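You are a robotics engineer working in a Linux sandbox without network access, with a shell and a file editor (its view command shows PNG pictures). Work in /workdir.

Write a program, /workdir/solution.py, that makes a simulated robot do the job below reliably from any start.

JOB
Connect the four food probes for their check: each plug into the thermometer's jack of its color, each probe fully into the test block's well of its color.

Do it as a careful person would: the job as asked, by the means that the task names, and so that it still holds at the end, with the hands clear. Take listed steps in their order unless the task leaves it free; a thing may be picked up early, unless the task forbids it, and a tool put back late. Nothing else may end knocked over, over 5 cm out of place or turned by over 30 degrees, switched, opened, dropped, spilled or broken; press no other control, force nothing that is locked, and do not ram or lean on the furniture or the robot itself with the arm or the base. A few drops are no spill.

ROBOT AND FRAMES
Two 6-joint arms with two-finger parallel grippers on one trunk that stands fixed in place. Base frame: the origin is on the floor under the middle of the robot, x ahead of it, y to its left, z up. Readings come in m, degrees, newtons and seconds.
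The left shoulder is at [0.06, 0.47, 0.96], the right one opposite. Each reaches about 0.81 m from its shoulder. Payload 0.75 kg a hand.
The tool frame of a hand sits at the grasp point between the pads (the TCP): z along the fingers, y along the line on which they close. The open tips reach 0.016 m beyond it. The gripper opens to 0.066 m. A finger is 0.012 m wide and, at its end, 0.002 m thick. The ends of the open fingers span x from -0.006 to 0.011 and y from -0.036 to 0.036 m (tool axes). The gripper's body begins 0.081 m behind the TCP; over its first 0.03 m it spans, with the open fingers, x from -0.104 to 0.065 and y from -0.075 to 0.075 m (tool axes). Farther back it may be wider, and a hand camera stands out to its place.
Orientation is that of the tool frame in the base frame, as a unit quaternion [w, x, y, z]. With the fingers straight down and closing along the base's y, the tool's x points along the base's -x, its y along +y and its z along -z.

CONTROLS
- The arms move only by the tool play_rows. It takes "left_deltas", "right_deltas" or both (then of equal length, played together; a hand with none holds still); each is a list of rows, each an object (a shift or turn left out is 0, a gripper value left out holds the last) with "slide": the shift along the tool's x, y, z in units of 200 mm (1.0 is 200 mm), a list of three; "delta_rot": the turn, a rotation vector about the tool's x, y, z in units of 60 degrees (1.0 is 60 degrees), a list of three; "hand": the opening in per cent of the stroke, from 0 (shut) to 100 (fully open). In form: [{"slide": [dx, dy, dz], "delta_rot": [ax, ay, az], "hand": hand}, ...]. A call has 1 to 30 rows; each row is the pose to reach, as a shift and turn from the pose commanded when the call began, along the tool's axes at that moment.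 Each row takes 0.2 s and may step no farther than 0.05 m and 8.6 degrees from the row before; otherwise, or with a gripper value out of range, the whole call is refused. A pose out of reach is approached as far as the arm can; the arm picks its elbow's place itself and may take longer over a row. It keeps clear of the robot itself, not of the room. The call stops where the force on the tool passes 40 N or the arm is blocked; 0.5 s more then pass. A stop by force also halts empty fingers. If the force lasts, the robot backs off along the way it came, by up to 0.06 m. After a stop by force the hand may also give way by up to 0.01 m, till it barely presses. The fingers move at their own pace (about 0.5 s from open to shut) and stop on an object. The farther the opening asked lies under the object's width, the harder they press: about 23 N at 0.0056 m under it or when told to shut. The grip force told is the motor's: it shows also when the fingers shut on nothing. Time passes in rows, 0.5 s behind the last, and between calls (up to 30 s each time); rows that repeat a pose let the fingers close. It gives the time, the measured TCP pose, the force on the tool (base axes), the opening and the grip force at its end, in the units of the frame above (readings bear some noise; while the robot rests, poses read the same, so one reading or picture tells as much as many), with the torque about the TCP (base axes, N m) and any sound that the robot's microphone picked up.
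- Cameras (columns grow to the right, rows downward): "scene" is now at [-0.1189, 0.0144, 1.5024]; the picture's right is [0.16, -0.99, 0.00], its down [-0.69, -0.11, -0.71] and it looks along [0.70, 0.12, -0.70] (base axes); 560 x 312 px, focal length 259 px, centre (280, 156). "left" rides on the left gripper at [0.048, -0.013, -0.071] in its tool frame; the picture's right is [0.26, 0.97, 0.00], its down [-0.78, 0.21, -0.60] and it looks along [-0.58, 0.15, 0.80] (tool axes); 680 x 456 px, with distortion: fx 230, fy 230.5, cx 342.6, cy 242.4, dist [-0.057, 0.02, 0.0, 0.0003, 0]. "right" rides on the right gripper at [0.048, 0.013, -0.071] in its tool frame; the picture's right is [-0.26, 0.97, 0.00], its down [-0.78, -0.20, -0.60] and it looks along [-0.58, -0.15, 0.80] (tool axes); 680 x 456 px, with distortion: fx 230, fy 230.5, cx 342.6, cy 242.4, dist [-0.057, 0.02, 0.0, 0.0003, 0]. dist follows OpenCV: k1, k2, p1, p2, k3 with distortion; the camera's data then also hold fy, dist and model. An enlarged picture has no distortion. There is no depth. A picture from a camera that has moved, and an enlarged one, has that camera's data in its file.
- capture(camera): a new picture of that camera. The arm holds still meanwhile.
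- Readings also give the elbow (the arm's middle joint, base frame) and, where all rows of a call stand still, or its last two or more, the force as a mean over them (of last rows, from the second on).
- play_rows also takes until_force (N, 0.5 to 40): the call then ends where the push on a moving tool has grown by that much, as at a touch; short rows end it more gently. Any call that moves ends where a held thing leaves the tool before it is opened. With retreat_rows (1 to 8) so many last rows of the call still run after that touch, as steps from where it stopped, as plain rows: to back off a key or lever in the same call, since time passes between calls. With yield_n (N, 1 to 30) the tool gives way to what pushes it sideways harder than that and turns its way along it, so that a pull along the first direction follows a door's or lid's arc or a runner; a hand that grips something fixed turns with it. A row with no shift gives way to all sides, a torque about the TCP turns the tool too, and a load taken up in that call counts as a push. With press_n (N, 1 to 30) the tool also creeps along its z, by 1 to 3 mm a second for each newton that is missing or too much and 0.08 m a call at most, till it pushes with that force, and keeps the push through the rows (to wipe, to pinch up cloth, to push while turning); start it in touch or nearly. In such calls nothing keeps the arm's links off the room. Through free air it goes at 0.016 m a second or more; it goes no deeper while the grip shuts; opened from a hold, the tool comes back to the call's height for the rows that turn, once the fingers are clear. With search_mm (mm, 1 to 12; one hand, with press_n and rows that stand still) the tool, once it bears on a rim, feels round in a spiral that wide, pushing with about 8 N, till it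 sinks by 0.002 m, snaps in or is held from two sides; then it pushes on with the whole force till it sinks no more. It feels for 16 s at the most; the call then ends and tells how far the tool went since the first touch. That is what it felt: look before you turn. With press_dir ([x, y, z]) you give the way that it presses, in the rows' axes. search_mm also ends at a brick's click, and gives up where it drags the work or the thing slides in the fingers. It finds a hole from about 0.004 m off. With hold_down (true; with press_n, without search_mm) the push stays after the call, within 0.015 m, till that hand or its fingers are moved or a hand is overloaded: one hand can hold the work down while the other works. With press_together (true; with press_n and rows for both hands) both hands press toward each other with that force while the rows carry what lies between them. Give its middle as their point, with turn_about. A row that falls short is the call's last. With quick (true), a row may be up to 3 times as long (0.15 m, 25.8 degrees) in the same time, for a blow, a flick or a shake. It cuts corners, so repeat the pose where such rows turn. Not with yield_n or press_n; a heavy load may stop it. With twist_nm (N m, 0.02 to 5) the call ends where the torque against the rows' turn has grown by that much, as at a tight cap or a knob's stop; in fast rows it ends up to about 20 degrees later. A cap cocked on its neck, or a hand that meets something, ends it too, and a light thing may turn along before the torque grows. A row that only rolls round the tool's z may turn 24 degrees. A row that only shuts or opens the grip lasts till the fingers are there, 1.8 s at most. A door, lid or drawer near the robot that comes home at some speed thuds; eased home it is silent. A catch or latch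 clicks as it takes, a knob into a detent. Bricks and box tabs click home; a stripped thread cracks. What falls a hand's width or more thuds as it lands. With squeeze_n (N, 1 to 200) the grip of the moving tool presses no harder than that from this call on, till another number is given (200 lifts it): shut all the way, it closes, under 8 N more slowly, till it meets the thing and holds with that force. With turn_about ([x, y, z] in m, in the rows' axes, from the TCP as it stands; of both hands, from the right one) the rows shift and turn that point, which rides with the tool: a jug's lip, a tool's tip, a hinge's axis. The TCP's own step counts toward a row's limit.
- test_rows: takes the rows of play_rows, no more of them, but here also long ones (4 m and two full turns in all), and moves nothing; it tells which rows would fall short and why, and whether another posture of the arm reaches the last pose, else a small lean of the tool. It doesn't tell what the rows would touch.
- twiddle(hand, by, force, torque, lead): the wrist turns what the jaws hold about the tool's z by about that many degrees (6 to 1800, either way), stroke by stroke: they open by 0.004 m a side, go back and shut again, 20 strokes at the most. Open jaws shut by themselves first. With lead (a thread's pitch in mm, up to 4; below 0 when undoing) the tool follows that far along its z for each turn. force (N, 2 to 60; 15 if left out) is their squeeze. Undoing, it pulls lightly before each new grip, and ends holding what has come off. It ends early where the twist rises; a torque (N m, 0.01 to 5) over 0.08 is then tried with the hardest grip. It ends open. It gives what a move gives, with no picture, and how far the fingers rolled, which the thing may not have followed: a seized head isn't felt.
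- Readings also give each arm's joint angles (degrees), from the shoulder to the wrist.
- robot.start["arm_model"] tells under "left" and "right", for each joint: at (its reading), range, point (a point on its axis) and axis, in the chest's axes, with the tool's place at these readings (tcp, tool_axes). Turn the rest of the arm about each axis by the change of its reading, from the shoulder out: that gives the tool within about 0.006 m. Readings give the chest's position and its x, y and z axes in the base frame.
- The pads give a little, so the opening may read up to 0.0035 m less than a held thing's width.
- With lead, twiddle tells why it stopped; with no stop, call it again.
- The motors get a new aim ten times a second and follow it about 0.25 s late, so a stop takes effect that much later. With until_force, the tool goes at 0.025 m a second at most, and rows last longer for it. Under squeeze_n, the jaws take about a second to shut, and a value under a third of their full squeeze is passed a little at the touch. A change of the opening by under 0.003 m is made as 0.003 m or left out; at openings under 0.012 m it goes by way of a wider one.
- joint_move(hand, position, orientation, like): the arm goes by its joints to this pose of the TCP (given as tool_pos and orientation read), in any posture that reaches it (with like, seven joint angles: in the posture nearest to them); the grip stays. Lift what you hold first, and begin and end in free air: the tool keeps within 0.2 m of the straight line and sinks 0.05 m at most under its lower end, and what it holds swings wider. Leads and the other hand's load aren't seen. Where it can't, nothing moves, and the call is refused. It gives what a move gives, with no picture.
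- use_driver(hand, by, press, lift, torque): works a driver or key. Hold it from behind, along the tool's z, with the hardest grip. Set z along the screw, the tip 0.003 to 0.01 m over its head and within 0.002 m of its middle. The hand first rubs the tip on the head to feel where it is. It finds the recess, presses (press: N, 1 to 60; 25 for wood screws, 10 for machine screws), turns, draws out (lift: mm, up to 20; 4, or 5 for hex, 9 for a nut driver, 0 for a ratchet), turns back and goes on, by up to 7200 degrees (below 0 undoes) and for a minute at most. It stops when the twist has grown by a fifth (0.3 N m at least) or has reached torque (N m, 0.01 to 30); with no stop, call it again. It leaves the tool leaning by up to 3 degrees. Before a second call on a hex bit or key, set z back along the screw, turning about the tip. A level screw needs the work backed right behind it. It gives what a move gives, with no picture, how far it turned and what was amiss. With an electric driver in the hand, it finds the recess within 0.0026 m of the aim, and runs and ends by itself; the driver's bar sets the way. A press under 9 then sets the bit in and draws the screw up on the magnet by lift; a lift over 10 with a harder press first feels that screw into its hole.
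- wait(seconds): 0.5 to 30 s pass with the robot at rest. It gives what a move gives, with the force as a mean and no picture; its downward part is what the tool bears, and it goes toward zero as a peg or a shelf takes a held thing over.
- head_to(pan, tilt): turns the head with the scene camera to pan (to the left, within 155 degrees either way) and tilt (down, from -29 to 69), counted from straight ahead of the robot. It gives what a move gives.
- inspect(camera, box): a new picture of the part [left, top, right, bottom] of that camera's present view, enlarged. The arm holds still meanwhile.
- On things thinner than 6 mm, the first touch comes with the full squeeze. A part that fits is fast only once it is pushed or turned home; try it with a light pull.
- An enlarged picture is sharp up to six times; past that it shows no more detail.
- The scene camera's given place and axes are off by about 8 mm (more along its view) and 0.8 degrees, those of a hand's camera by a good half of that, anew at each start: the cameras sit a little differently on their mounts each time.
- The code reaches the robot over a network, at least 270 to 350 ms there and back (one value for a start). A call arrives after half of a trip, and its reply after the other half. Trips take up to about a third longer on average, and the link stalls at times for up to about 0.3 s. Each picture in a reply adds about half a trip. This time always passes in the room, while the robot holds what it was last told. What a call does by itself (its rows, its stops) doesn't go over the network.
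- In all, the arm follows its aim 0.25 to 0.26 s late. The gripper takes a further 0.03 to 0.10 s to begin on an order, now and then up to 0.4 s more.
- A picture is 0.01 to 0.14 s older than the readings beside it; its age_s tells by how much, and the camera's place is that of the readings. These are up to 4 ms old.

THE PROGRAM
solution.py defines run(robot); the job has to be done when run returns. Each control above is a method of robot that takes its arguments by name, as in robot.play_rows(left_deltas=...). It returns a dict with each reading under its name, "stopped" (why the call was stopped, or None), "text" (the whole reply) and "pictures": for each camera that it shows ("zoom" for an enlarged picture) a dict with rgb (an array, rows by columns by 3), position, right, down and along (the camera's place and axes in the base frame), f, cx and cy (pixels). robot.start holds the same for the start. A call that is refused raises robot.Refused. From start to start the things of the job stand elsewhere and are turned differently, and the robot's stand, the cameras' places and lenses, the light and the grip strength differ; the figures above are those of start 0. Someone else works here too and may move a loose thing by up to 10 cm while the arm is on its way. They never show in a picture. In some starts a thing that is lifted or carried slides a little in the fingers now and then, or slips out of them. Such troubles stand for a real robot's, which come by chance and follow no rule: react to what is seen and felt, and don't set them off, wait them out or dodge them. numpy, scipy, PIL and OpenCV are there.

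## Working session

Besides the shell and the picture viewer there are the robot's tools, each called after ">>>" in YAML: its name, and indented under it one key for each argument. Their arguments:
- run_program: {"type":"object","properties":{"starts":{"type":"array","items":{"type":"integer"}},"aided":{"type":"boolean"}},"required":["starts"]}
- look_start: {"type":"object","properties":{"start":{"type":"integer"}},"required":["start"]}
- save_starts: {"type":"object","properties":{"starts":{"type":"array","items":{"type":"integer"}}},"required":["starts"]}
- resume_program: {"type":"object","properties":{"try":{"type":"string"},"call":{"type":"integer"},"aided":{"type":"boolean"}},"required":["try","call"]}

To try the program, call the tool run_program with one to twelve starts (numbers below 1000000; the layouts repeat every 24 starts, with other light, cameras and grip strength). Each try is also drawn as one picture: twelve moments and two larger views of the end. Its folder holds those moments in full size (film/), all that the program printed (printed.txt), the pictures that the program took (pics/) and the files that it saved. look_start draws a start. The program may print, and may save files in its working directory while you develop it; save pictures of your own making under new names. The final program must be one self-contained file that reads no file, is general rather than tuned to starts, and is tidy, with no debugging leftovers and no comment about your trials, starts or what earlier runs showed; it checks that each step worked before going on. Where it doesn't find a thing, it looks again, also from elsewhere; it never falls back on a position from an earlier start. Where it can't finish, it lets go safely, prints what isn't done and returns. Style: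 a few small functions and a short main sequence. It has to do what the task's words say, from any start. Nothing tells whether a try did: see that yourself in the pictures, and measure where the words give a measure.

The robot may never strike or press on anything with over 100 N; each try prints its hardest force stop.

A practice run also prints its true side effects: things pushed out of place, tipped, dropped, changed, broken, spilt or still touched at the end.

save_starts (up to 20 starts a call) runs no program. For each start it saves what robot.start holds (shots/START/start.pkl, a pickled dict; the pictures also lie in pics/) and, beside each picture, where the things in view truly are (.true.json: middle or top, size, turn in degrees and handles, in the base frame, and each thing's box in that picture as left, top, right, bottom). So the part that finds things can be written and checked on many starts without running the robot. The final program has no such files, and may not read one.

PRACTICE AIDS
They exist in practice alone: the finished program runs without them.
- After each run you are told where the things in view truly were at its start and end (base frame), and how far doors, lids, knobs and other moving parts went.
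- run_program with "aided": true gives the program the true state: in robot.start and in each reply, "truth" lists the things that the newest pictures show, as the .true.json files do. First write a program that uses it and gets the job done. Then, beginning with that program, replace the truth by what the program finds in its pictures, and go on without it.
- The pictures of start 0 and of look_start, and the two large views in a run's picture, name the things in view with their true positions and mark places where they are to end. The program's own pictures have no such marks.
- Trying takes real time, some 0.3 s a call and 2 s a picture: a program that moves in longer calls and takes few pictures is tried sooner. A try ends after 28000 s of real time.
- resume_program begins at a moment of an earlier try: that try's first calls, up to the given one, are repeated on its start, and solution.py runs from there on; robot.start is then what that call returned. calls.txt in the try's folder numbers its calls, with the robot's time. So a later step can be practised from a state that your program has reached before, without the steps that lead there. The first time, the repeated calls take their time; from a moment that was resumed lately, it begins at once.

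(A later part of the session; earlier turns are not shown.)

>>> run_program:
  starts: [24,25,26,27,28,29,30,31,32,33,34,35]
  aided: true

```text
start 24: the program ran to its end; ended at 15 s after 10 calls; force stops 0; side effects: none; picture: runs/012_start24/film.png
truly, at the start (base frame, m): yellow lead middle [0.309, 0.043, 0.913]; yellow plug middle [0.301, 0.293, 0.916], turned -69.0 degrees; yellow probe middle [0.32, -0.233, 0.917], turned -148.0 degrees; blue lead middle [0.347, 0.079, 0.913]; blue plug middle [0.337, 0.329, 0.916], turned -79.0 degrees; blue probe middle [0.359, -0.197, 0.917], turned -151.0 degrees; red lead middle [0.405, 0.003, 0.913]; red plug middle [0.398, 0.252, 0.916], turned -42.0 degrees; red probe middle [0.397, -0.271, 0.917], turned -102.0 degrees; green lead middle [0.393, 0.153, 0.914]; green plug middle [0.371, 0.402, 0.916], turned -119.0 degrees; green probe middle [0.419, -0.121, 0.917], turned -85.0 degrees; bench thermometer middle [0.5, 0.2, 0.938], turned -91.0 degrees; test block middle [0.511, -0.074, 0.938], turned -87.0 degrees
truly, at the end (base frame, m): yellow lead middle [0.309, 0.043, 0.913]; yellow plug middle [0.301, 0.293, 0.916], turned -69.0 degrees; yellow probe middle [0.32, -0.233, 0.917], turned -148.0 degrees; blue lead middle [0.347, 0.079, 0.913]; blue plug middle [0.337, 0.329, 0.916], turned -79.0 degrees; blue probe middle [0.359, -0.197, 0.917], turned -151.0 degrees; red lead middle [0.405, 0.003, 0.913]; red plug middle [0.398, 0.252, 0.916], turned -42.0 degrees; red probe middle [0.397, -0.271, 0.917], turned -102.0 degrees; green lead middle [0.393, 0.153, 0.914]; green plug middle [0.371, 0.402, 0.916], turned -119.0 degrees; green probe middle [0.419, -0.121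, 0.917], turned -85.0 degrees; bench thermometer middle [0.5, 0.2, 0.938], turned -91.0 degrees; test block middle [0.511, -0.074, 0.938], turned -87.0 degrees; pomegranate middle [0.65, -0.095, 0.954], turned -90.0 degrees; utensil crock middle [0.7, -0.3, 0.99], turned -90.0 degrees
True 0.61 [-2.8 -2.9  2.3] [ 0.  0. -0.]
True 0.67 [ 7.9  4.5 -1.1] [ 0.  0. -0.]

start 25: the program ran to its end; ended at 18 s after 10 calls; force stops 0; side effects: none; picture: runs/012_start25/film.png
truly, at the start (base frame, m): yellow lead middle [0.248, -0.001, 0.913]; yellow plug middle [0.25, 0.249, 0.916], turned -71.0 degrees; yellow probe middle [0.246, -0.277, 0.917], turned -150.0 degrees; blue lead middle [0.286, 0.114, 0.913]; blue plug middle [0.269, 0.363, 0.916], turned -78.0 degrees; blue probe middle [0.305, -0.162, 0.917], turned -150.0 degrees; red lead middle [0.357, -0.054, 0.913]; red plug middle [0.359, 0.196, 0.916], turned 38.0 degrees; red probe middle [0.353, -0.331, 0.917], turned 26.0 degrees; green lead middle [0.371, 0.097, 0.913]; green plug middle [0.357, 0.346, 0.916], turned -63.0 degrees; green probe middle [0.383, -0.179, 0.917], turned -141.0 degrees; bench thermometer middle [0.444, 0.133, 0.938], turned -87.0 degrees; test block middle [0.466, -0.193, 0.938], turned -91.0 degrees; pomegranate middle [0.6, -0.145, 0.954], turned -90.0 degrees; measuring jug middle [0.625, -0.01, 0.982], turned 20.0 degrees
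truly, at the end (base frame, m): yellow lead middle [0.248, -0.001, 0.913]; yellow plug middle [0.25, 0.249, 0.916], turned -71.0 degrees; yellow probe middle [0.246, -0.277, 0.917], turned -150.0 degrees; blue lead middle [0.286, 0.114, 0.913]; blue plug middle [0.269, 0.363, 0.916], turned -78.0 degrees; blue probe middle [0.305, -0.162, 0.917], turned -150.0 degrees; red lead middle [0.357, -0.054, 0.913]; red plug middle [0.359, 0.196, 0.916], turned 38.0 degrees; red probe middle [0.353, -0.331, 0.917], turned 26.0 degrees; green lead middle [0.371, 0.097, 0.913]; green plug middle [0.357, 0.346, 0.916], turned -63.0 degrees; green probe middle [0.383, -0.179, 0.917], turned -141.0 degrees; test block middle [0.466, -0.193, 0.938], turned -91.0 degrees; bench thermometer middle [0.444, 0.133, 0.938], turned -87.0 degrees; pomegranate middle [0.6, -0.145, 0.954], turned -90.0 degrees; utensil crock middle [0.65, -0.35, 0.99], turned -90.0 degrees
truly, parts that move: steel roll-top box lid turns from 0 (shut) to 78 (open) degrees: -0 at the start, -0 to -0 on the way, -0 at the end
True 0.93 [-5.5  0.6  5.9] [-0.  0.  0.]
True 0.95 [3.3 5.2 1.3] [-0.   0.   0.1]

start 26: the program ran to its end; ended at 17 s after 10 calls; force stops 0; side effects: none; picture: runs/012_start26/film.png
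truly, at the start (base frame, m): yellow lead middle [0.251, -0.093, 0.913]; yellow plug middle [0.256, 0.157, 0.916], turned -72.0 degrees; yellow probe middle [0.246, -0.369, 0.917], turned -151.0 degrees; blue lead middle [0.295, -0.018, 0.913]; blue plug middle [0.28, 0.232, 0.916], turned -79.0 degrees; blue probe middle [0.311, -0.293, 0.917], turned -152.0 degrees; red lead middle [0.347, -0.071, 0.913]; red plug middle [0.346, 0.179, 0.916], turned -116.0 degrees; red probe middle [0.346, -0.348, 0.917], turned -25.0 degrees; green lead middle [0.328, 0.06, 0.914]; green plug middle [0.291, 0.307, 0.916], turned -62.0 degrees; green probe middle [0.369, -0.213, 0.917], turned -62.0 degrees; bench thermometer middle [0.446, 0.056, 0.938], turned -96.0 degrees; test block middle [0.448, -0.237, 0.938], turned -91.0 degrees; pomegranate middle [0.6, -0.195, 0.954], turned -90.0 degrees; measuring jug middle [0.625, -0.06, 0.982], turned 20.0 degrees
truly, at the end (base frame, m): yellow lead middle [0.251, -0.093, 0.913]; yellow plug middle [0.256, 0.157, 0.916], turned -72.0 degrees; yellow probe middle [0.246, -0.369, 0.917], turned -151.0 degrees; blue lead middle [0.295, -0.018, 0.913]; blue plug middle [0.28, 0.232, 0.916], turned -79.0 degrees; blue probe middle [0.311, -0.293, 0.917], turned -152.0 degrees; red lead middle [0.347, -0.071, 0.913]; red plug middle [0.346, 0.179, 0.916], turned -116.0 degrees; red probe middle [0.346, -0.348, 0.917], turned -25.0 degrees; green lead middle [0.328, 0.06, 0.914]; green plug middle [0.291, 0.307, 0.916], turned -62.0 degrees; green probe middle [0.369, -0.213, 0.917], turned -62.0 degrees; test block middle [0.448, -0.237, 0.938], turned -91.0 degrees; bench thermometer middle [0.446, 0.056, 0.938], turned -96.0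 degrees; pomegranate middle [0.6, -0.195, 0.954], turned -90.0 degrees; steel roll-top box middle [0.706, 0.235, 1.002], turned 90.0 degrees
True 0.91 [6.8 0.5 0.4] [ 0.  0. -0.]
True 0.61 [11.2 -1.2 -0.3] [ 0.  0. -0.]

start 27: the program ran to its end; ended at 18 s after 10 calls; force stops 0; side effects: none; picture: runs/012_start27/film.png
truly, at the start (base frame, m): yellow lead middle [0.264, 0.003, 0.913]; yellow plug middle [0.262, 0.253, 0.916], turned -70.0 degrees; yellow probe middle [0.266, -0.274, 0.917], turned -149.0 degrees; blue lead middle [0.334, 0.099, 0.913]; blue plug middle [0.331, 0.342, 0.916], turned -100.0 degrees; blue probe middle [0.319, -0.171, 0.917], turned -147.0 degrees; red lead middle [0.348, -0.063, 0.914]; red plug middle [0.322, 0.183, 0.916], turned -116.0 degrees; red probe middle [0.335, -0.337, 0.917], turned -11.0 degrees; green lead middle [0.395, 0.028, 0.913]; green plug middle [0.413, 0.277, 0.916], turned -64.0 degrees; green probe middle [0.374, -0.248, 0.917], turned -107.0 degrees; bench thermometer middle [0.458, 0.117, 0.938], turned -92.0 degrees; test block middle [0.467, -0.2, 0.938], turned -93.0 degrees; measuring jug middle [0.625, -0.01, 0.982], turned 20.0 degrees; pomegranate middle [0.6, -0.145, 0.954], turned -90.0 degrees
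truly, at the end (base frame, m): yellow lead middle [0.264, 0.003, 0.913]; yellow plug middle [0.262, 0.253, 0.916], turned -70.0 degrees; yellow probe middle [0.266, -0.274, 0.917], turned -149.0 degrees; blue lead middle [0.334, 0.099, 0.913]; blue plug middle [0.331, 0.342, 0.916], turned -100.0 degrees; blue probe middle [0.319, -0.171, 0.917], turned -147.0 degrees; red lead middle [0.348, -0.063, 0.914]; red plug middle [0.322, 0.183, 0.916], turned -116.0 degrees; red probe middle [0.335, -0.337, 0.917], turned -11.0 degrees; green lead middle [0.395, 0.028, 0.913]; green plug middle [0.413, 0.277, 0.916], turned -64.0 degrees; green probe middle [0.374, -0.248, 0.917], turned -107.0 degrees; test block middle [0.467, -0.2, 0.938], turned -93.0 degrees; bench thermometer middle [0.458, 0.117, 0.938], turned -92.0 degrees; pomegranate middle [0.6, -0.145, 0.954], turned -90.0 degrees; utensil crock middle [0.65, -0.35, 0.99], turned -90.0 degrees
truly, parts that move: steel roll-top box lid turns from 0 (shut) to 78 (open) degrees: -0 at the start, -0 to -0 on the way, -0 at the end
True 0.84 [ 0.9 -2.8  2.8] [-0.   0.   0.1]
True 0.93 [-3.5  2.5  2.7] [ 0.  0. -0.]

start 28: the program ran to its end; ended at 15 s after 10 calls; force stops 0; side effects: none; picture: runs/012_start28/film.png
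truly, at the start (base frame, m): yellow lead middle [0.262, -0.128, 0.913]; yellow plug middle [0.274, 0.121, 0.916], turned -73.0 degrees; yellow probe middle [0.249, -0.405, 0.917], turned -152.0 degrees; blue lead middle [0.319, -0.019, 0.913]; blue plug middle [0.337, 0.231, 0.916], turned -86.0 degrees; blue probe middle [0.3, -0.295, 0.917], turned -160.0 degrees; red lead middle [0.369, -0.035, 0.914]; red plug middle [0.401, 0.211, 0.916], turned -99.0 degrees; red probe middle [0.345, -0.306, 0.917], turned -167.0 degrees; green lead middle [0.378, -0.144, 0.913]; green plug middle [0.357, 0.105, 0.916], turned -40.0 degrees; green probe middle [0.403, -0.42, 0.917], turned -103.0 degrees; test block middle [0.471, -0.34, 0.938], turned -90.0 degrees; bench thermometer middle [0.442, -0.044, 0.938], turned -84.0 degrees; pomegranate middle [0.6, -0.295, 0.954], turned -90.0 degrees; measuring jug middle [0.625, -0.16, 0.982], turned 20.0 degrees
truly, at the end (base frame, m): yellow lead middle [0.262, -0.128, 0.913]; yellow plug middle [0.274, 0.121, 0.916], turned -73.0 degrees; yellow probe middle [0.249, -0.405, 0.917], turned -152.0 degrees; blue lead middle [0.319, -0.019, 0.913]; blue plug middle [0.337, 0.231, 0.916], turned -86.0 degrees; blue probe middle [0.3, -0.295, 0.917], turned -160.0 degrees; red lead middle [0.369, -0.035, 0.914]; red plug middle [0.401, 0.211, 0.916], turned -99.0 degrees; red probe middle [0.345, -0.306, 0.917], turned -167.0 degrees; green lead middle [0.378, -0.144, 0.913]; green plug middle [0.357, 0.105, 0.916], turned -40.0 degrees; green probe middle [0.403, -0.42, 0.917], turned -103.0 degrees; test block middle [0.471, -0.34, 0.938], turned -90.0 degrees; bench thermometer middle [0.442, -0.044, 0.938], turned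 -84.0 degrees; pomegranate middle [0.6, -0.295, 0.954], turned -90.0 degrees; measuring jug middle [0.625, -0.16, 0.982], turned 20.0 degrees
True 0.89 [7.5 2.4 2.7] [-0.  0.  0.]
True 0.73 [5.4 1.6 4.2] [ 0.  0. -0.]

start 29: the program ran to its end; ended at 17 s after 10 calls; force stops 0; side effects: none; picture: runs/012_start29/film.png
truly, at the start (base frame, m): yellow lead middle [0.349, -0.096, 0.913]; yellow plug middle [0.347, 0.153, 0.916], turned -67.0 degrees; yellow probe middle [0.352, -0.373, 0.917], turned -150.0 degrees; blue lead middle [0.377, -0.029, 0.913]; blue plug middle [0.349, 0.22, 0.916], turned -76.0 degrees; blue probe middle [0.41, -0.303, 0.917], turned -150.0 degrees; red lead middle [0.417, -0.15, 0.913]; red plug middle [0.464, 0.085, 0.916], turned -91.0 degrees; red probe middle [0.421, -0.424, 0.917], turned -27.0 degrees; green lead middle [0.457, -0.061, 0.913]; green plug middle [0.436, 0.188, 0.916], turned -59.0 degrees; green probe middle [0.461, -0.335, 0.917], turned -56.0 degrees; bench thermometer middle [0.554, 0.018, 0.938], turned -90.0 degrees; test block middle [0.56, -0.298, 0.938], turned -98.0 degrees
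truly, at the end (base frame, m): yellow lead middle [0.349, -0.096, 0.913]; yellow plug middle [0.347, 0.153, 0.916], turned -67.0 degrees; yellow probe middle [0.352, -0.373, 0.917], turned -150.0 degrees; blue lead middle [0.377, -0.029, 0.913]; blue plug middle [0.349, 0.22, 0.916], turned -76.0 degrees; blue probe middle [0.41, -0.303, 0.917], turned -150.0 degrees; red lead middle [0.417, -0.15, 0.913]; red plug middle [0.464, 0.085, 0.916], turned -91.0 degrees; red probe middle [0.421, -0.424, 0.917], turned -27.0 degrees; green lead middle [0.457, -0.061, 0.913]; green plug middle [0.436, 0.188, 0.916], turned -59.0 degrees; green probe middle [0.461, -0.335, 0.917], turned -56.0 degrees; test block middle [0.56, -0.298, 0.938], turned -98.0 degrees; bench thermometer middle [0.554, 0.018, 0.938], turned -90.0 degrees; pomegranate middle [0.7, -0.245, 0.954], turned -90.0 degrees; measuring jug middle [0.725, -0.11, 0.982], turned 20.0 degrees
False 0.59 [ 4.8  2.1 -4.5] [-0.  0.  0.]
False 0.55 [14.5 -1.3 -6.1] [ 0.  0. -0.]

start 30: the program ran to its end; ended at 17 s after 10 calls; force stops 0; side effects: none; picture: runs/012_start30/film.png
truly, at the start (base frame, m): yellow lead middle [0.298, 0.048, 0.913]; yellow plug middle [0.297, 0.298, 0.916], turned -70.0 degrees; yellow probe middle [0.299, -0.228, 0.917], turned -149.0 degrees; blue lead middle [0.379, 0.151, 0.913]; blue plug middle [0.393, 0.401, 0.916], turned 73.0 degrees; blue probe middle [0.364, -0.125, 0.917], turned 93.0 degrees; red lead middle [0.394, 0.035, 0.913]; red plug middle [0.395, 0.285, 0.916], turned 158.0 degrees; red probe middle [0.399, -0.241, 0.917], turned 71.0 degrees; green lead middle [0.436, 0.101, 0.913]; green plug middle [0.436, 0.351,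 0.916], turned -63.0 degrees; green probe middle [0.436, -0.175, 0.917], turned -103.0 degrees; test block middle [0.502, -0.129, 0.938], turned -93.0 degrees; bench thermometer middle [0.499, 0.162, 0.938], turned -83.0 degrees; pomegranate middle [0.65, -0.095, 0.954], turned -90.0 degrees; measuring jug middle [0.675, 0.04, 0.982], turned 20.0 degrees
truly, at the end (base frame, m): yellow lead middle [0.298, 0.048, 0.913]; yellow plug middle [0.297, 0.298, 0.916], turned -70.0 degrees; yellow probe middle [0.299, -0.228, 0.917], turned -149.0 degrees; blue lead middle [0.379, 0.151, 0.913]; blue plug middle [0.393, 0.401, 0.916], turned 73.0 degrees; blue probe middle [0.364, -0.125, 0.917], turned 93.0 degrees; red lead middle [0.394, 0.035, 0.913]; red plug middle [0.395, 0.285, 0.916], turned 158.0 degrees; red probe middle [0.399, -0.241, 0.917], turned 71.0 degrees; green lead middle [0.436, 0.101, 0.913]; green plug middle [0.436, 0.351, 0.916], turned -63.0 degrees; green probe middle [0.436, -0.175, 0.917], turned -103.0 degrees; bench thermometer middle [0.499, 0.162, 0.938], turned -83.0 degrees; test block middle [0.502, -0.129, 0.938], turned -93.0 degrees; pomegranate middle [0.65, -0.095, 0.954], turned -90.0 degrees; utensil crock middle [0.7, -0.3, 0.99], turned -90.0 degrees
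True 0.61 [2.  1.4 3.7] [-0. -0.  0.]
True 0.85 [ 7.9  6.  -1.3] [0. 0. 0.]

start 31: the program ran to its end; ended at 18 s after 10 calls; force stops 0; side effects: none; picture: runs/012_start31/film.png
truly, at the start (base frame, m): yellow lead middle [0.299, -0.092, 0.913]; yellow plug middle [0.298, 0.158, 0.916], turned -70.0 degrees; yellow probe middle [0.301, -0.368, 0.917], turned -149.0 degrees; blue lead middle [0.323, 0.014, 0.913]; blue plug middle [0.302, 0.264, 0.916], turned -77.0 degrees; blue probe middle [0.347, -0.261, 0.917], turned -149.0 degrees; red lead middle [0.392, -0.039, 0.913]; red plug middle [0.392, 0.211, 0.916], turned -115.0 degrees; red probe middle [0.39, -0.315, 0.917], turned -41.0 degrees; green lead middle [0.46, 0.041, 0.913]; green plug middle [0.482, 0.29, 0.916], turned -110.0 degrees; green probe middle [0.439, -0.234, 0.917], turned 34.0 degrees; bench thermometer middle [0.513, 0.083, 0.939], turned -92.0 degrees; test block middle [0.514, -0.225, 0.938], turned -92.0 degrees; pomegranate middle [0.65, -0.195, 0.954], turned -90.0 degrees; measuring jug middle [0.675, -0.06, 0.982], turned 20.0 degrees
truly, at the end (base frame, m): yellow lead middle [0.299, -0.092, 0.913]; yellow plug middle [0.298, 0.158, 0.916], turned -70.0 degrees; yellow probe middle [0.301, -0.368, 0.917], turned -149.0 degrees; blue lead middle [0.323, 0.014, 0.913]; blue plug middle [0.302, 0.264, 0.916], turned -77.0 degrees; blue probe middle [0.347, -0.261, 0.917], turned -149.0 degrees; red lead middle [0.392, -0.039, 0.913]; red plug middle [0.392, 0.211, 0.916], turned -115.0 degrees; red probe middle [0.39, -0.315, 0.917], turned -41.0 degrees; green lead middle [0.46, 0.041, 0.913]; green plug middle [0.482, 0.29, 0.916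], turned -110.0 degrees; green probe middle [0.439, -0.234, 0.917], turned 34.0 degrees; test block middle [0.514, -0.225, 0.938], turned -92.0 degrees; bench thermometer middle [0.513, 0.083, 0.939], turned -92.0 degrees; pomegranate middle [0.65, -0.195, 0.954], turned -90.0 degrees; measuring jug middle [0.675, -0.06, 0.982], turned 20.0 degrees
True 0.87 [ 2.6 -1.9 -1.7] [-0.   0.   0.1]
False 0.39 [-21.5  11.1   8.7] [ 0. -0. -0.]

start 32: the program ran to its end; ended at 18 s after 10 calls; force stops 0; side effects: none; picture: runs/012_start32/film.png
truly, at the start (base frame, m): yellow lead middle [0.271, 0.116, 0.913]; yellow plug middle [0.271, 0.366, 0.916], turned -71.0 degrees; yellow probe middle [0.272, -0.161, 0.917], turned -150.0 degrees; blue lead middle [0.314, 0.068, 0.913]; blue plug middle [0.317, 0.318, 0.916], turned -82.0 degrees; blue probe middle [0.31, -0.208, 0.917], turned -176.0 degrees; red lead middle [0.335, -0.06, 0.913]; red plug middle [0.354, 0.19, 0.916], turned 94.0 degrees; red probe middle [0.312, -0.335, 0.917], turned 38.0 degrees; green lead middle [0.412, 0.024, 0.913]; green plug middle [0.418, 0.272, 0.918], turned -92.0 degrees; green probe middle [0.403, -0.252, 0.917], turned -148.0 degrees; bench thermometer middle [0.448, 0.111, 0.939], turned -79.0 degrees; test block middle [0.467, -0.132, 0.938], turned -89.0 degrees; pomegranate middle [0.6, -0.145, 0.954], turned -90.0 degrees; measuring jug middle [0.625, -0.01, 0.982], turned 20.0 degrees
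truly, at the end (base frame, m): yellow lead middle [0.271, 0.116, 0.913]; yellow plug middle [0.271, 0.366, 0.916], turned -71.0 degrees; yellow probe middle [0.272, -0.161, 0.917], turned -150.0 degrees; blue lead middle [0.314, 0.068, 0.913]; blue plug middle [0.317, 0.318, 0.916], turned -82.0 degrees; blue probe middle [0.31, -0.208, 0.917], turned -176.0 degrees; red lead middle [0.335, -0.06, 0.913]; red plug middle [0.354, 0.19, 0.916], turned 94.0 degrees; red probe middle [0.312, -0.335, 0.917], turned 38.0 degrees; green lead middle [0.412, 0.024, 0.913]; green plug middle [0.418, 0.272, 0.918], turned -92.0 degrees; green probe middle [0.403, -0.252, 0.917], turned -148.0 degrees; bench thermometer middle [0.448, 0.111, 0.939], turned -79.0 degrees; test block middle [0.467, -0.132, 0.938], turned -89.0 degrees; pomegranate middle [0.6, -0.145, 0.954], turned -90.0 degrees; utensil crock middle [0.65, -0.35, 0.99], turned -90.0 degrees
True 0.85 [ 1.2 -3.9  4.4] [ 0.  0. -0.]
True 0.87 [ 3.2 -2.9 -3.7] [ 0.  0. -0.]

start 33: the program ran to its end; ended at 17 s after 10 calls; force stops 0; side effects: none; picture: runs/012_start33/film.png
truly, at the start (base frame, m): yellow lead middle [0.327, -0.031, 0.913]; yellow plug middle [0.33, 0.219, 0.916], turned -71.0 degrees; yellow probe middle [0.324, -0.308, 0.917], turned -150.0 degrees; blue lead middle [0.367, -0.046, 0.913]; blue plug middle [0.378, 0.204, 0.916], turned -84.0 degrees; blue probe middle [0.357, -0.322, 0.917], turned -156.0 degrees; red lead middle [0.387, -0.128, 0.913]; red plug middle [0.386, 0.122, 0.916], turned -115.0 degrees; red probe middle [0.388, -0.404, 0.917], turned -41.0 degrees; green lead middle [0.45, 0.016, 0.913]; green plug middle [0.454, 0.266,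 0.916], turned -64.0 degrees; green probe middle [0.445, -0.26, 0.917], turned -104.0 degrees; bench thermometer middle [0.506, 0.035, 0.938], turned -89.0 degrees; test block middle [0.513, -0.278, 0.938], turned -88.0 degrees; pomegranate middle [0.65, -0.245, 0.954], turned -90.0 degrees; measuring jug middle [0.675, -0.11, 0.982], turned 20.0 degrees
truly, at the end (base frame, m): yellow lead middle [0.327, -0.031, 0.913]; yellow plug middle [0.33, 0.219, 0.916], turned -71.0 degrees; yellow probe middle [0.324, -0.308, 0.917], turned -150.0 degrees; blue lead middle [0.367, -0.046, 0.913]; blue plug middle [0.378, 0.204, 0.916], turned -84.0 degrees; blue probe middle [0.357, -0.322, 0.917], turned -156.0 degrees; red lead middle [0.387, -0.128, 0.913]; red plug middle [0.386, 0.122, 0.916], turned -115.0 degrees; red probe middle [0.388, -0.404, 0.917], turned -41.0 degrees; green lead middle [0.45, 0.016, 0.913]; green probe middle [0.445, -0.26, 0.917], turned -104.0 degrees; test block middle [0.513, -0.278, 0.938], turned -88.0 degrees; bench thermometer middle [0.506, 0.035, 0.938], turned -89.0 degrees; pomegranate middle [0.65, -0.245, 0.954], turned -90.0 degrees; measuring jug middle [0.675, -0.11, 0.982], turned 20.0 degrees; steel roll-top box middle [0.756, 0.185, 1.002], turned 90.0 degrees
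True 0.75 [-1.   1.7  5.1] [-0.  0.  0.]
True 0.64 [2.2 3.3 4.3] [ 0.  0. -0.]

start 34: the program ran to its end; ended at 18 s after 10 calls; force stops 0; side effects: none; picture: runs/012_start34/film.png
truly, at the start (base frame, m): yellow lead middle [0.368, -0.142, 0.914]; yellow plug middle [0.415, 0.103, 0.917], turned -102.0 degrees; yellow probe middle [0.336, -0.416, 0.917], turned 161.0 degrees; blue lead middle [0.371, 0.094, 0.913]; blue plug middle [0.388, 0.343, 0.916], turned -67.0 degrees; blue probe middle [0.346, -0.181, 0.917], turned -174.0 degrees; red lead middle [0.396, -0.071, 0.913]; red plug middle [0.396, 0.179, 0.916], turned 82.0 degrees; red probe middle [0.396, -0.348, 0.917], turned 70.0 degrees; green lead middle [0.438, -0.003, 0.913]; green plug middle [0.445, 0.247, 0.916], turned -64.0 degrees; green probe middle [0.43, -0.28, 0.917], turned -104.0 degrees; bench thermometer middle [0.495, 0.046, 0.938], turned -95.0 degrees; test block middle [0.498, -0.205, 0.938], turned -91.0 degrees; pomegranate middle [0.65, -0.195, 0.954], turned -90.0 degrees; measuring jug middle [0.675, -0.06, 0.982], turned 20.0 degrees
truly, at the end (base frame, m): yellow lead middle [0.368, -0.142, 0.914]; yellow plug middle [0.415, 0.103, 0.917], turned -102.0 degrees; yellow probe middle [0.336, -0.416, 0.917], turned 161.0 degrees; blue lead middle [0.371, 0.094, 0.913]; blue plug middle [0.388, 0.343, 0.916], turned -67.0 degrees; blue probe middle [0.346, -0.181, 0.917], turned -174.0 degrees; red lead middle [0.396, -0.071, 0.913]; red plug middle [0.396, 0.179, 0.916], turned 82.0 degrees; red probe middle [0.396, -0.348, 0.917], turned 70.0 degrees; green lead middle [0.438, -0.003, 0.913]; green plug middle [0.445, 0.247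, 0.916], turned -64.0 degrees; green probe middle [0.43, -0.28, 0.917], turned -104.0 degrees; test block middle [0.498, -0.205, 0.938], turned -91.0 degrees; bench thermometer middle [0.495, 0.046, 0.938], turned -95.0 degrees; pomegranate middle [0.65, -0.195, 0.954], turned -90.0 degrees; steel roll-top box middle [0.756, 0.235, 1.002], turned 90.0 degrees
False 0.53 [5.4 5.7 1.8] [-0. -0.  0.]
False 0.59 [1.7 0.8 7.8] [0. 0. 0.]

start 35: the program ran to its end; ended at 15 s after 10 calls; force stops 0; side effects: none; picture: runs/012_start35/film.png
truly, at the start (base frame, m): yellow lead middle [0.256, 0.137, 0.913]; yellow plug middle [0.251, 0.387, 0.916], turned -70.0 degrees; yellow probe middle [0.262, -0.139, 0.917], turned -148.0 degrees; blue lead middle [0.3, 0.016, 0.913]; blue plug middle [0.315, 0.265, 0.917], turned -97.0 degrees; blue probe middle [0.298, -0.26, 0.917], turned 3.0 degrees; red lead middle [0.314, 0.097, 0.913]; red plug middle [0.297, 0.346, 0.916], turned -158.0 degrees; red probe middle [0.332, -0.179, 0.917], turned 58.0 degrees; green lead middle [0.372, 0.104, 0.913]; green plug middle [0.377, 0.354, 0.916], turned -64.0 degrees; green probe middle [0.366, -0.172, 0.917], turned -104.0 degrees; bench thermometer middle [0.455, 0.134, 0.938], turned -84.0 degrees; measuring jug middle [0.625, 0.04, 0.982], turned 20.0 degrees; utensil crock middle [0.65, -0.3, 0.99], turned -90.0 degrees; test block middle [0.463, -0.137, 0.938], turned -86.0 degrees
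truly, at the end (base frame, m): yellow lead middle [0.256, 0.137, 0.913]; yellow plug middle [0.251, 0.387, 0.916], turned -70.0 degrees; yellow probe middle [0.262, -0.139, 0.917], turned -148.0 degrees; blue lead middle [0.3, 0.016, 0.913]; blue plug middle [0.315, 0.265, 0.917], turned -97.0 degrees; blue probe middle [0.298, -0.26, 0.917], turned 3.0 degrees; red lead middle [0.314, 0.097, 0.913]; red plug middle [0.297, 0.346, 0.916], turned -158.0 degrees; red probe middle [0.332, -0.179, 0.917], turned 58.0 degrees; green lead middle [0.372, 0.104, 0.913]; green plug middle [0.377, 0.354, 0.916], turned -64.0 degrees; green probe middle [0.366, -0.172, 0.917], turned -104.0 degrees; bench thermometer middle [0.455, 0.134, 0.938], turned -84.0 degrees; test block middle [0.463, -0.137, 0.938], turned -86.0 degrees; pomegranate middle [0.6, -0.095, 0.954], turned -90.0 degrees; utensil crock middle [0.65, -0.3, 0.99], turned -90.0 degrees
True 0.87 [-3.5  2.5  3.8] [-0.  0. -0.]
True 0.64 [4.8 1.4 1.4] [ 0.  0. -0.]
```

```bash
cd /workdir && ls && ls src dev && wc -l src/* && cat src/a_vision.py
```

```text
an1.py
an10.py
an11.py
an12.py
an2.py
an3.py
an4.py
an5.py
an6.py
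an7.py
an8.py
an9.py
dev
m.py
mont.py
pics
runs
shots
show.py
solution.py
src
start0
dev:
arm.py
e1.py
e2.py
e3.py
e4.py
e5.py
e6.py
e7.py
fingers.pkl
kin.py
lib0.py
shape.py
util.py
vis.py

src:
a_vision.py
b_things.py
c_arm.py
d_survey.py
z_dev.py
  238 src/a_vision.py
   91 src/b_things.py
  134 src/c_arm.py
   17 src/d_survey.py
   29 src/z_dev.py
  509 total
"""Connects four food probes: each plug into the thermometer, each probe into the test block.

The head camera finds the boxes and the loose ends of the leads. A hand then takes one end,
measures with its own camera how it holds it, lines it up with its socket and pushes till it snaps.
"""
import copy
import itertools

import cv2
import numpy as np
from scipy.spatial.transform import Rotation

COLOURS = ("green", "red", "blue", "yellow")
X, Y, Z = np.eye(3)


class Trouble(Exception):
    """A step did not work."""


# Poses, as 4 x 4 matrices


def unit(v):
    return v / np.linalg.norm(v, axis=-1, keepdims=True)


def frame(turn=(0, 0, 0), shift=(0, 0, 0)):
    """A pose from a rotation (matrix or vector) and a place."""
    pose, turn = np.eye(4), np.asarray(turn, float)
    pose[:3, :3] = turn if turn.ndim == 2 else Rotation.from_rotvec(turn).as_matrix()
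    pose[:3, 3] = shift
    return pose


def inv(pose):
    return frame(pose[:3, :3].T, -pose[:3, :3].T @ pose[:3, 3])


def apply(pose, points):
    return np.asarray(points) @ pose[:3, :3].T + pose[:3, 3]


def twist(pose):
    """Shift and rotation vector of a pose."""
    return np.r_[pose[:3, 3], Rotation.from_matrix(pose[:3, :3]).as_rotvec()]


def moved(pose, shift):
    return frame(shift=shift) @ pose


def turned(pose, turn, pivot=None):
    pivot = pose[:3, 3] if pivot is None else pivot
    return frame(turn, pivot) @ moved(pose, -pivot)


def heading(pose):
    return np.arctan2(pose[1, 0], pose[0, 0])


def levelled(pose):
    return frame(Z * heading(pose), pose[:3, 3])


def grid(*axes):
    return np.array(list(itertools.product(*axes)), float)


# Pictures


def ramp(v, low, high):
    return np.clip((v - low) / (high - low), 0, 1)


class View:
    """A picture without distortion, with its camera."""

    def __init__(self, pic):
        axes = np.c_[pic["right"], pic["down"], pic["along"]]
        self.pose = frame(Rotation.from_matrix(axes).as_matrix(), pic["position"])
        self.f, self.centre = pic["f"], np.array([pic["cx"], pic["cy"]]) - 0.5
        rgb = np.asarray(pic["rgb"], np.float32)
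        self.rgb = cv2.GaussianBlur(rgb, (0, 0), 0.8)
        self.light = cv2.GaussianBlur((rgb / 255) ** 1.6, (0, 0), 0.8)
        self.size = np.array(rgb.shape[1::-1])
        self.clear = np.ones(rgb.shape[:2], np.float32)
        self.masks = {}

    @property
    def eye(self):
        return self.pose[:3, 3]

    def project(self, points):
        q = apply(inv(self.pose), points)
        return self.centre + self.f * q[..., :2] / np.maximum(q[..., 2:], 1e-3)

    def at_height(self, pixels, height):
        """Where the rays of these pixels meet a level plane."""
        flat = (np.asarray(pixels) - self.centre) / self.f
        rays = np.concatenate([flat, np.ones_like(flat[..., :1])], -1) @ self.pose[:3, :3].T
        return self.eye + rays * (height - self.eye[2]) / rays[..., 2:]

    def without(self, solids):
        """The same view, blind where these convex solids stand in it."""
        view = copy.copy(self)
        view.clear = self.clear.copy()
        for corners in solids:
            hull = cv2.convexHull(self.project(corners).clip(-3e4, 3e4).round().astype(np.int32))
            cv2.fillConvexPoly(view.clear, hull, 0)
        return view

    def mask(self, what):
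        """How much each pixel looks like one of the colours, any of them, or a dark thing, from 0 to 1."""
        if what not in self.masks:
            r, g, b = np.moveaxis(self.rgb, -1, 0)
            top = self.rgb.max(-1) + 12
            self.masks[what] = {
                "red": lambda: ramp((r - g - 1.5 * np.abs(g - b)) / top, 0.15, 0.35),
                "yellow": lambda: ramp((np.minimum(r, g) - b - 2 * np.maximum(g - r, 0)) / top, 0.32, 0.48),
                "green": lambda: ramp((g - np.maximum(r, b)) / top, 0.05, 0.2),
                "blue": lambda: ramp((b - 0.5 * (r + g)) / top, 0.1, 0.28),
                "any": lambda: np.max([self.mask(colour) for colour in COLOURS], 0),
                "dark": lambda: 1 - ramp(np.log(top), np.log(40), np.log(160)),
            }[what]().astype(np.float32)
        return self.masks[what]

    def sample(self, image, pixels):
        """The image's values at a table of pixels; 0 outside it."""
        pixels = np.asarray(pixels, np.float32)
        return cv2.remap(image, pixels[..., 0], pixels[..., 1], cv2.INTER_LINEAR)

    def shows(self, what, points, hidden=0.3):
        """How much of a colour is seen at each of these points."""
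        pixels = self.project(np.reshape(points, (-1, np.shape(points)[-2], 3)))
        clear = self.sample(self.clear, pixels)
        return clear * self.sample(self.mask(what), pixels) + (1 - clear) * hidden


def seek(view, marks, guesses, span, step):
    """Slides a model from each guess to where its marks match the picture best.

    marks lists (colour, points, weight). Gives the pose and its score, 1 being a full match.
    """
    line = np.arange(-span, span + step / 2, step)
    shifts, best, top = grid(line, line, [0])[:, None], None, -np.inf
    for guess in guesses:
        score = sum(weight * view.shows(what, apply(guess, points) + shifts).mean(1) for what, points, weight in marks)
        if score.max() > top:
            best, top = moved(guess, shifts[score.argmax(), 0]), score.max()
    return best, top


def find_edges(view, pixels, normals, what, reach):
    """For each outline point, how far along its normal the colour ends, and how plainly."""
    steps = np.arange(-reach - 4, reach + 5)
    lines = pixels[:, None] + normals[:, None] * steps[:, None]
    rgb, inside, clear = (view.sample(image, lines) for image in (view.light, view.mask(what), view.clear))
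    slope = np.linalg.norm(rgb[:, 5:-3] - rgb[:, 3:-5], axis=-1) / (rgb.max((1, 2))[:, None] + 0.02)
    drop = np.maximum(inside[:, :-8] + inside[:, 1:-7] - inside[:, 7:-1] - inside[:, 8:], 0) / 2
    drop *= clear[:, :-8] * clear[:, 8:]
    score = slope * drop * np.exp(-0.7 * (steps[4:-4] / reach) ** 2)
    best, row = score.argmax(1).clip(1, 2 * reach - 1), np.arange(len(score))
    a, b, c = (slope[row, best + i] for i in (-1, 0, 1))
    fine = np.clip((c - a) / (2 * np.maximum(2 * b - a - c, 1e-6)), -0.7, 0.7)
    return best - reach + fine, ramp(drop[row, best], 0.05, 0.4) * ramp(b, 0.01, 0.06), clear[:, reach + 4]


def fit_once(view, outline, guess, spread, reaches):
    pose = guess
    for reach in reaches:
        camera, found = inv(pose) @ view.pose, []
        for what, points, outs in outline(camera[:3, 3]):
            if len(points):
                normals = outs @ camera[:3, :2]
                gain = view.f / ((points - camera[:3, 3]) @ camera[:3, 2]) / np.linalg.norm(normals, axis=1)
                edges = find_edges(view, view.project(apply(pose, points)), unit(normals), what, reach)
                found.append((gain[:, None] * np.c_[outs, np.cross(points, outs)], *edges))
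        rows, gaps, plain, in_sight = (np.concatenate(column) for column in zip(*found))
        step, off = np.zeros(6), twist(inv(guess) @ pose)
        for scale in (0.6, 0.4, 0.3, 0.22, 0.22):
            w = plain / (1 + ((gaps - rows @ step) / (scale * reach + 0.2)) ** 2) ** 2 / (1 + 0.3 * reach) ** 2
            step = np.linalg.solve((rows.T * w) @ rows + np.diag(spread ** -2), (rows.T * w) @ gaps - off / spread ** 2)
        pose = pose @ frame(step[3:], step[:3])
    hits = np.sum((plain > 0.3) / (1 + ((gaps - rows @ step) / 1.5) ** 4))
    return pose, hits / max(in_sight.sum(), 60), hits


def fit(view, outline, guesses, shift, turn, reaches=(20, 12, 7, 4, 3, 3)):
    """Moves a model from each guess till its outline lies on the picture's edges.

    outline(eye) lists (colour, points, outward normals) in the model's frame; shift and turn say how
    unsure the guesses are. Gives the best pose and the share of the outline in sight that was found.
    """
    spread = np.r_[np.ones(3) * shift, np.ones(3) * turn]
    return max((fit_once(view, outline, guess, spread, reaches) for guess in guesses), key=lambda one: one[2])[:2]


def along_sight(view, pose, depths):
    return [moved(pose, unit(pose[:3, 3] - view.eye) * depth) for depth in depths]


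def rim_outline(corners, eye, step, closed=True):
    """Points along a chain of corners, with the outward normals as seen from the eye."""
    a, b = (corners, np.roll(corners, -1, 0)) if closed else (corners[:-1], corners[1:])
    counts = np.maximum(np.linalg.norm(b - a, axis=1) // step, 1).astype(int)
    share = np.concatenate([0.07 + 0.86 * (np.arange(n) + 0.5) / n for n in counts])[:, None]
    a, b = np.repeat(a, counts, 0), np.repeat(b, counts, 0)
    points = a + share * (b - a)
    outs = unit(np.cross(b - a, points - eye))
    return points, outs * np.sign(np.sum(outs * (points - corners.mean(0)), 1))[:, None]


def bar_outline(half, radius, eye, step=0.0007):
    """The same for the silhouette of a bar with rounded edges."""
    half, points, outs = np.subtract(half, radius), [], []
    for signs in grid(*[(-1, 0, 1)] * 3):
        if np.all(signs):
            p = signs * half
            across, a = unit(np.cross(p - eye, X)), np.arange(0, 2 * np.pi, 0.15)[:, None]
            out = np.cos(a) * across + np.sin(a) * np.cross(unit(p - eye), across)
        elif np.count_nonzero(signs) == 2:
            along = 1 - np.abs(signs)
            p = signs * half + np.outer(np.arange(-half @ along, half @ along, step), along)
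            out = unit(np.cross(along, p - eye))
            out = out * np.sign(out @ signs)[:, None]
        else:
            continue
        rim = np.all(out * signs >= 0, 1)
        points.append((p + radius * out)[rim])
        outs.append(out[rim])
    return np.vstack(points), np.vstack(outs)


def ring(radius, n):
    a = np.arange(n) * 2 * np.pi / n
    return radius * np.c_[0 * a, np.cos(a), np.sin(a)]
```

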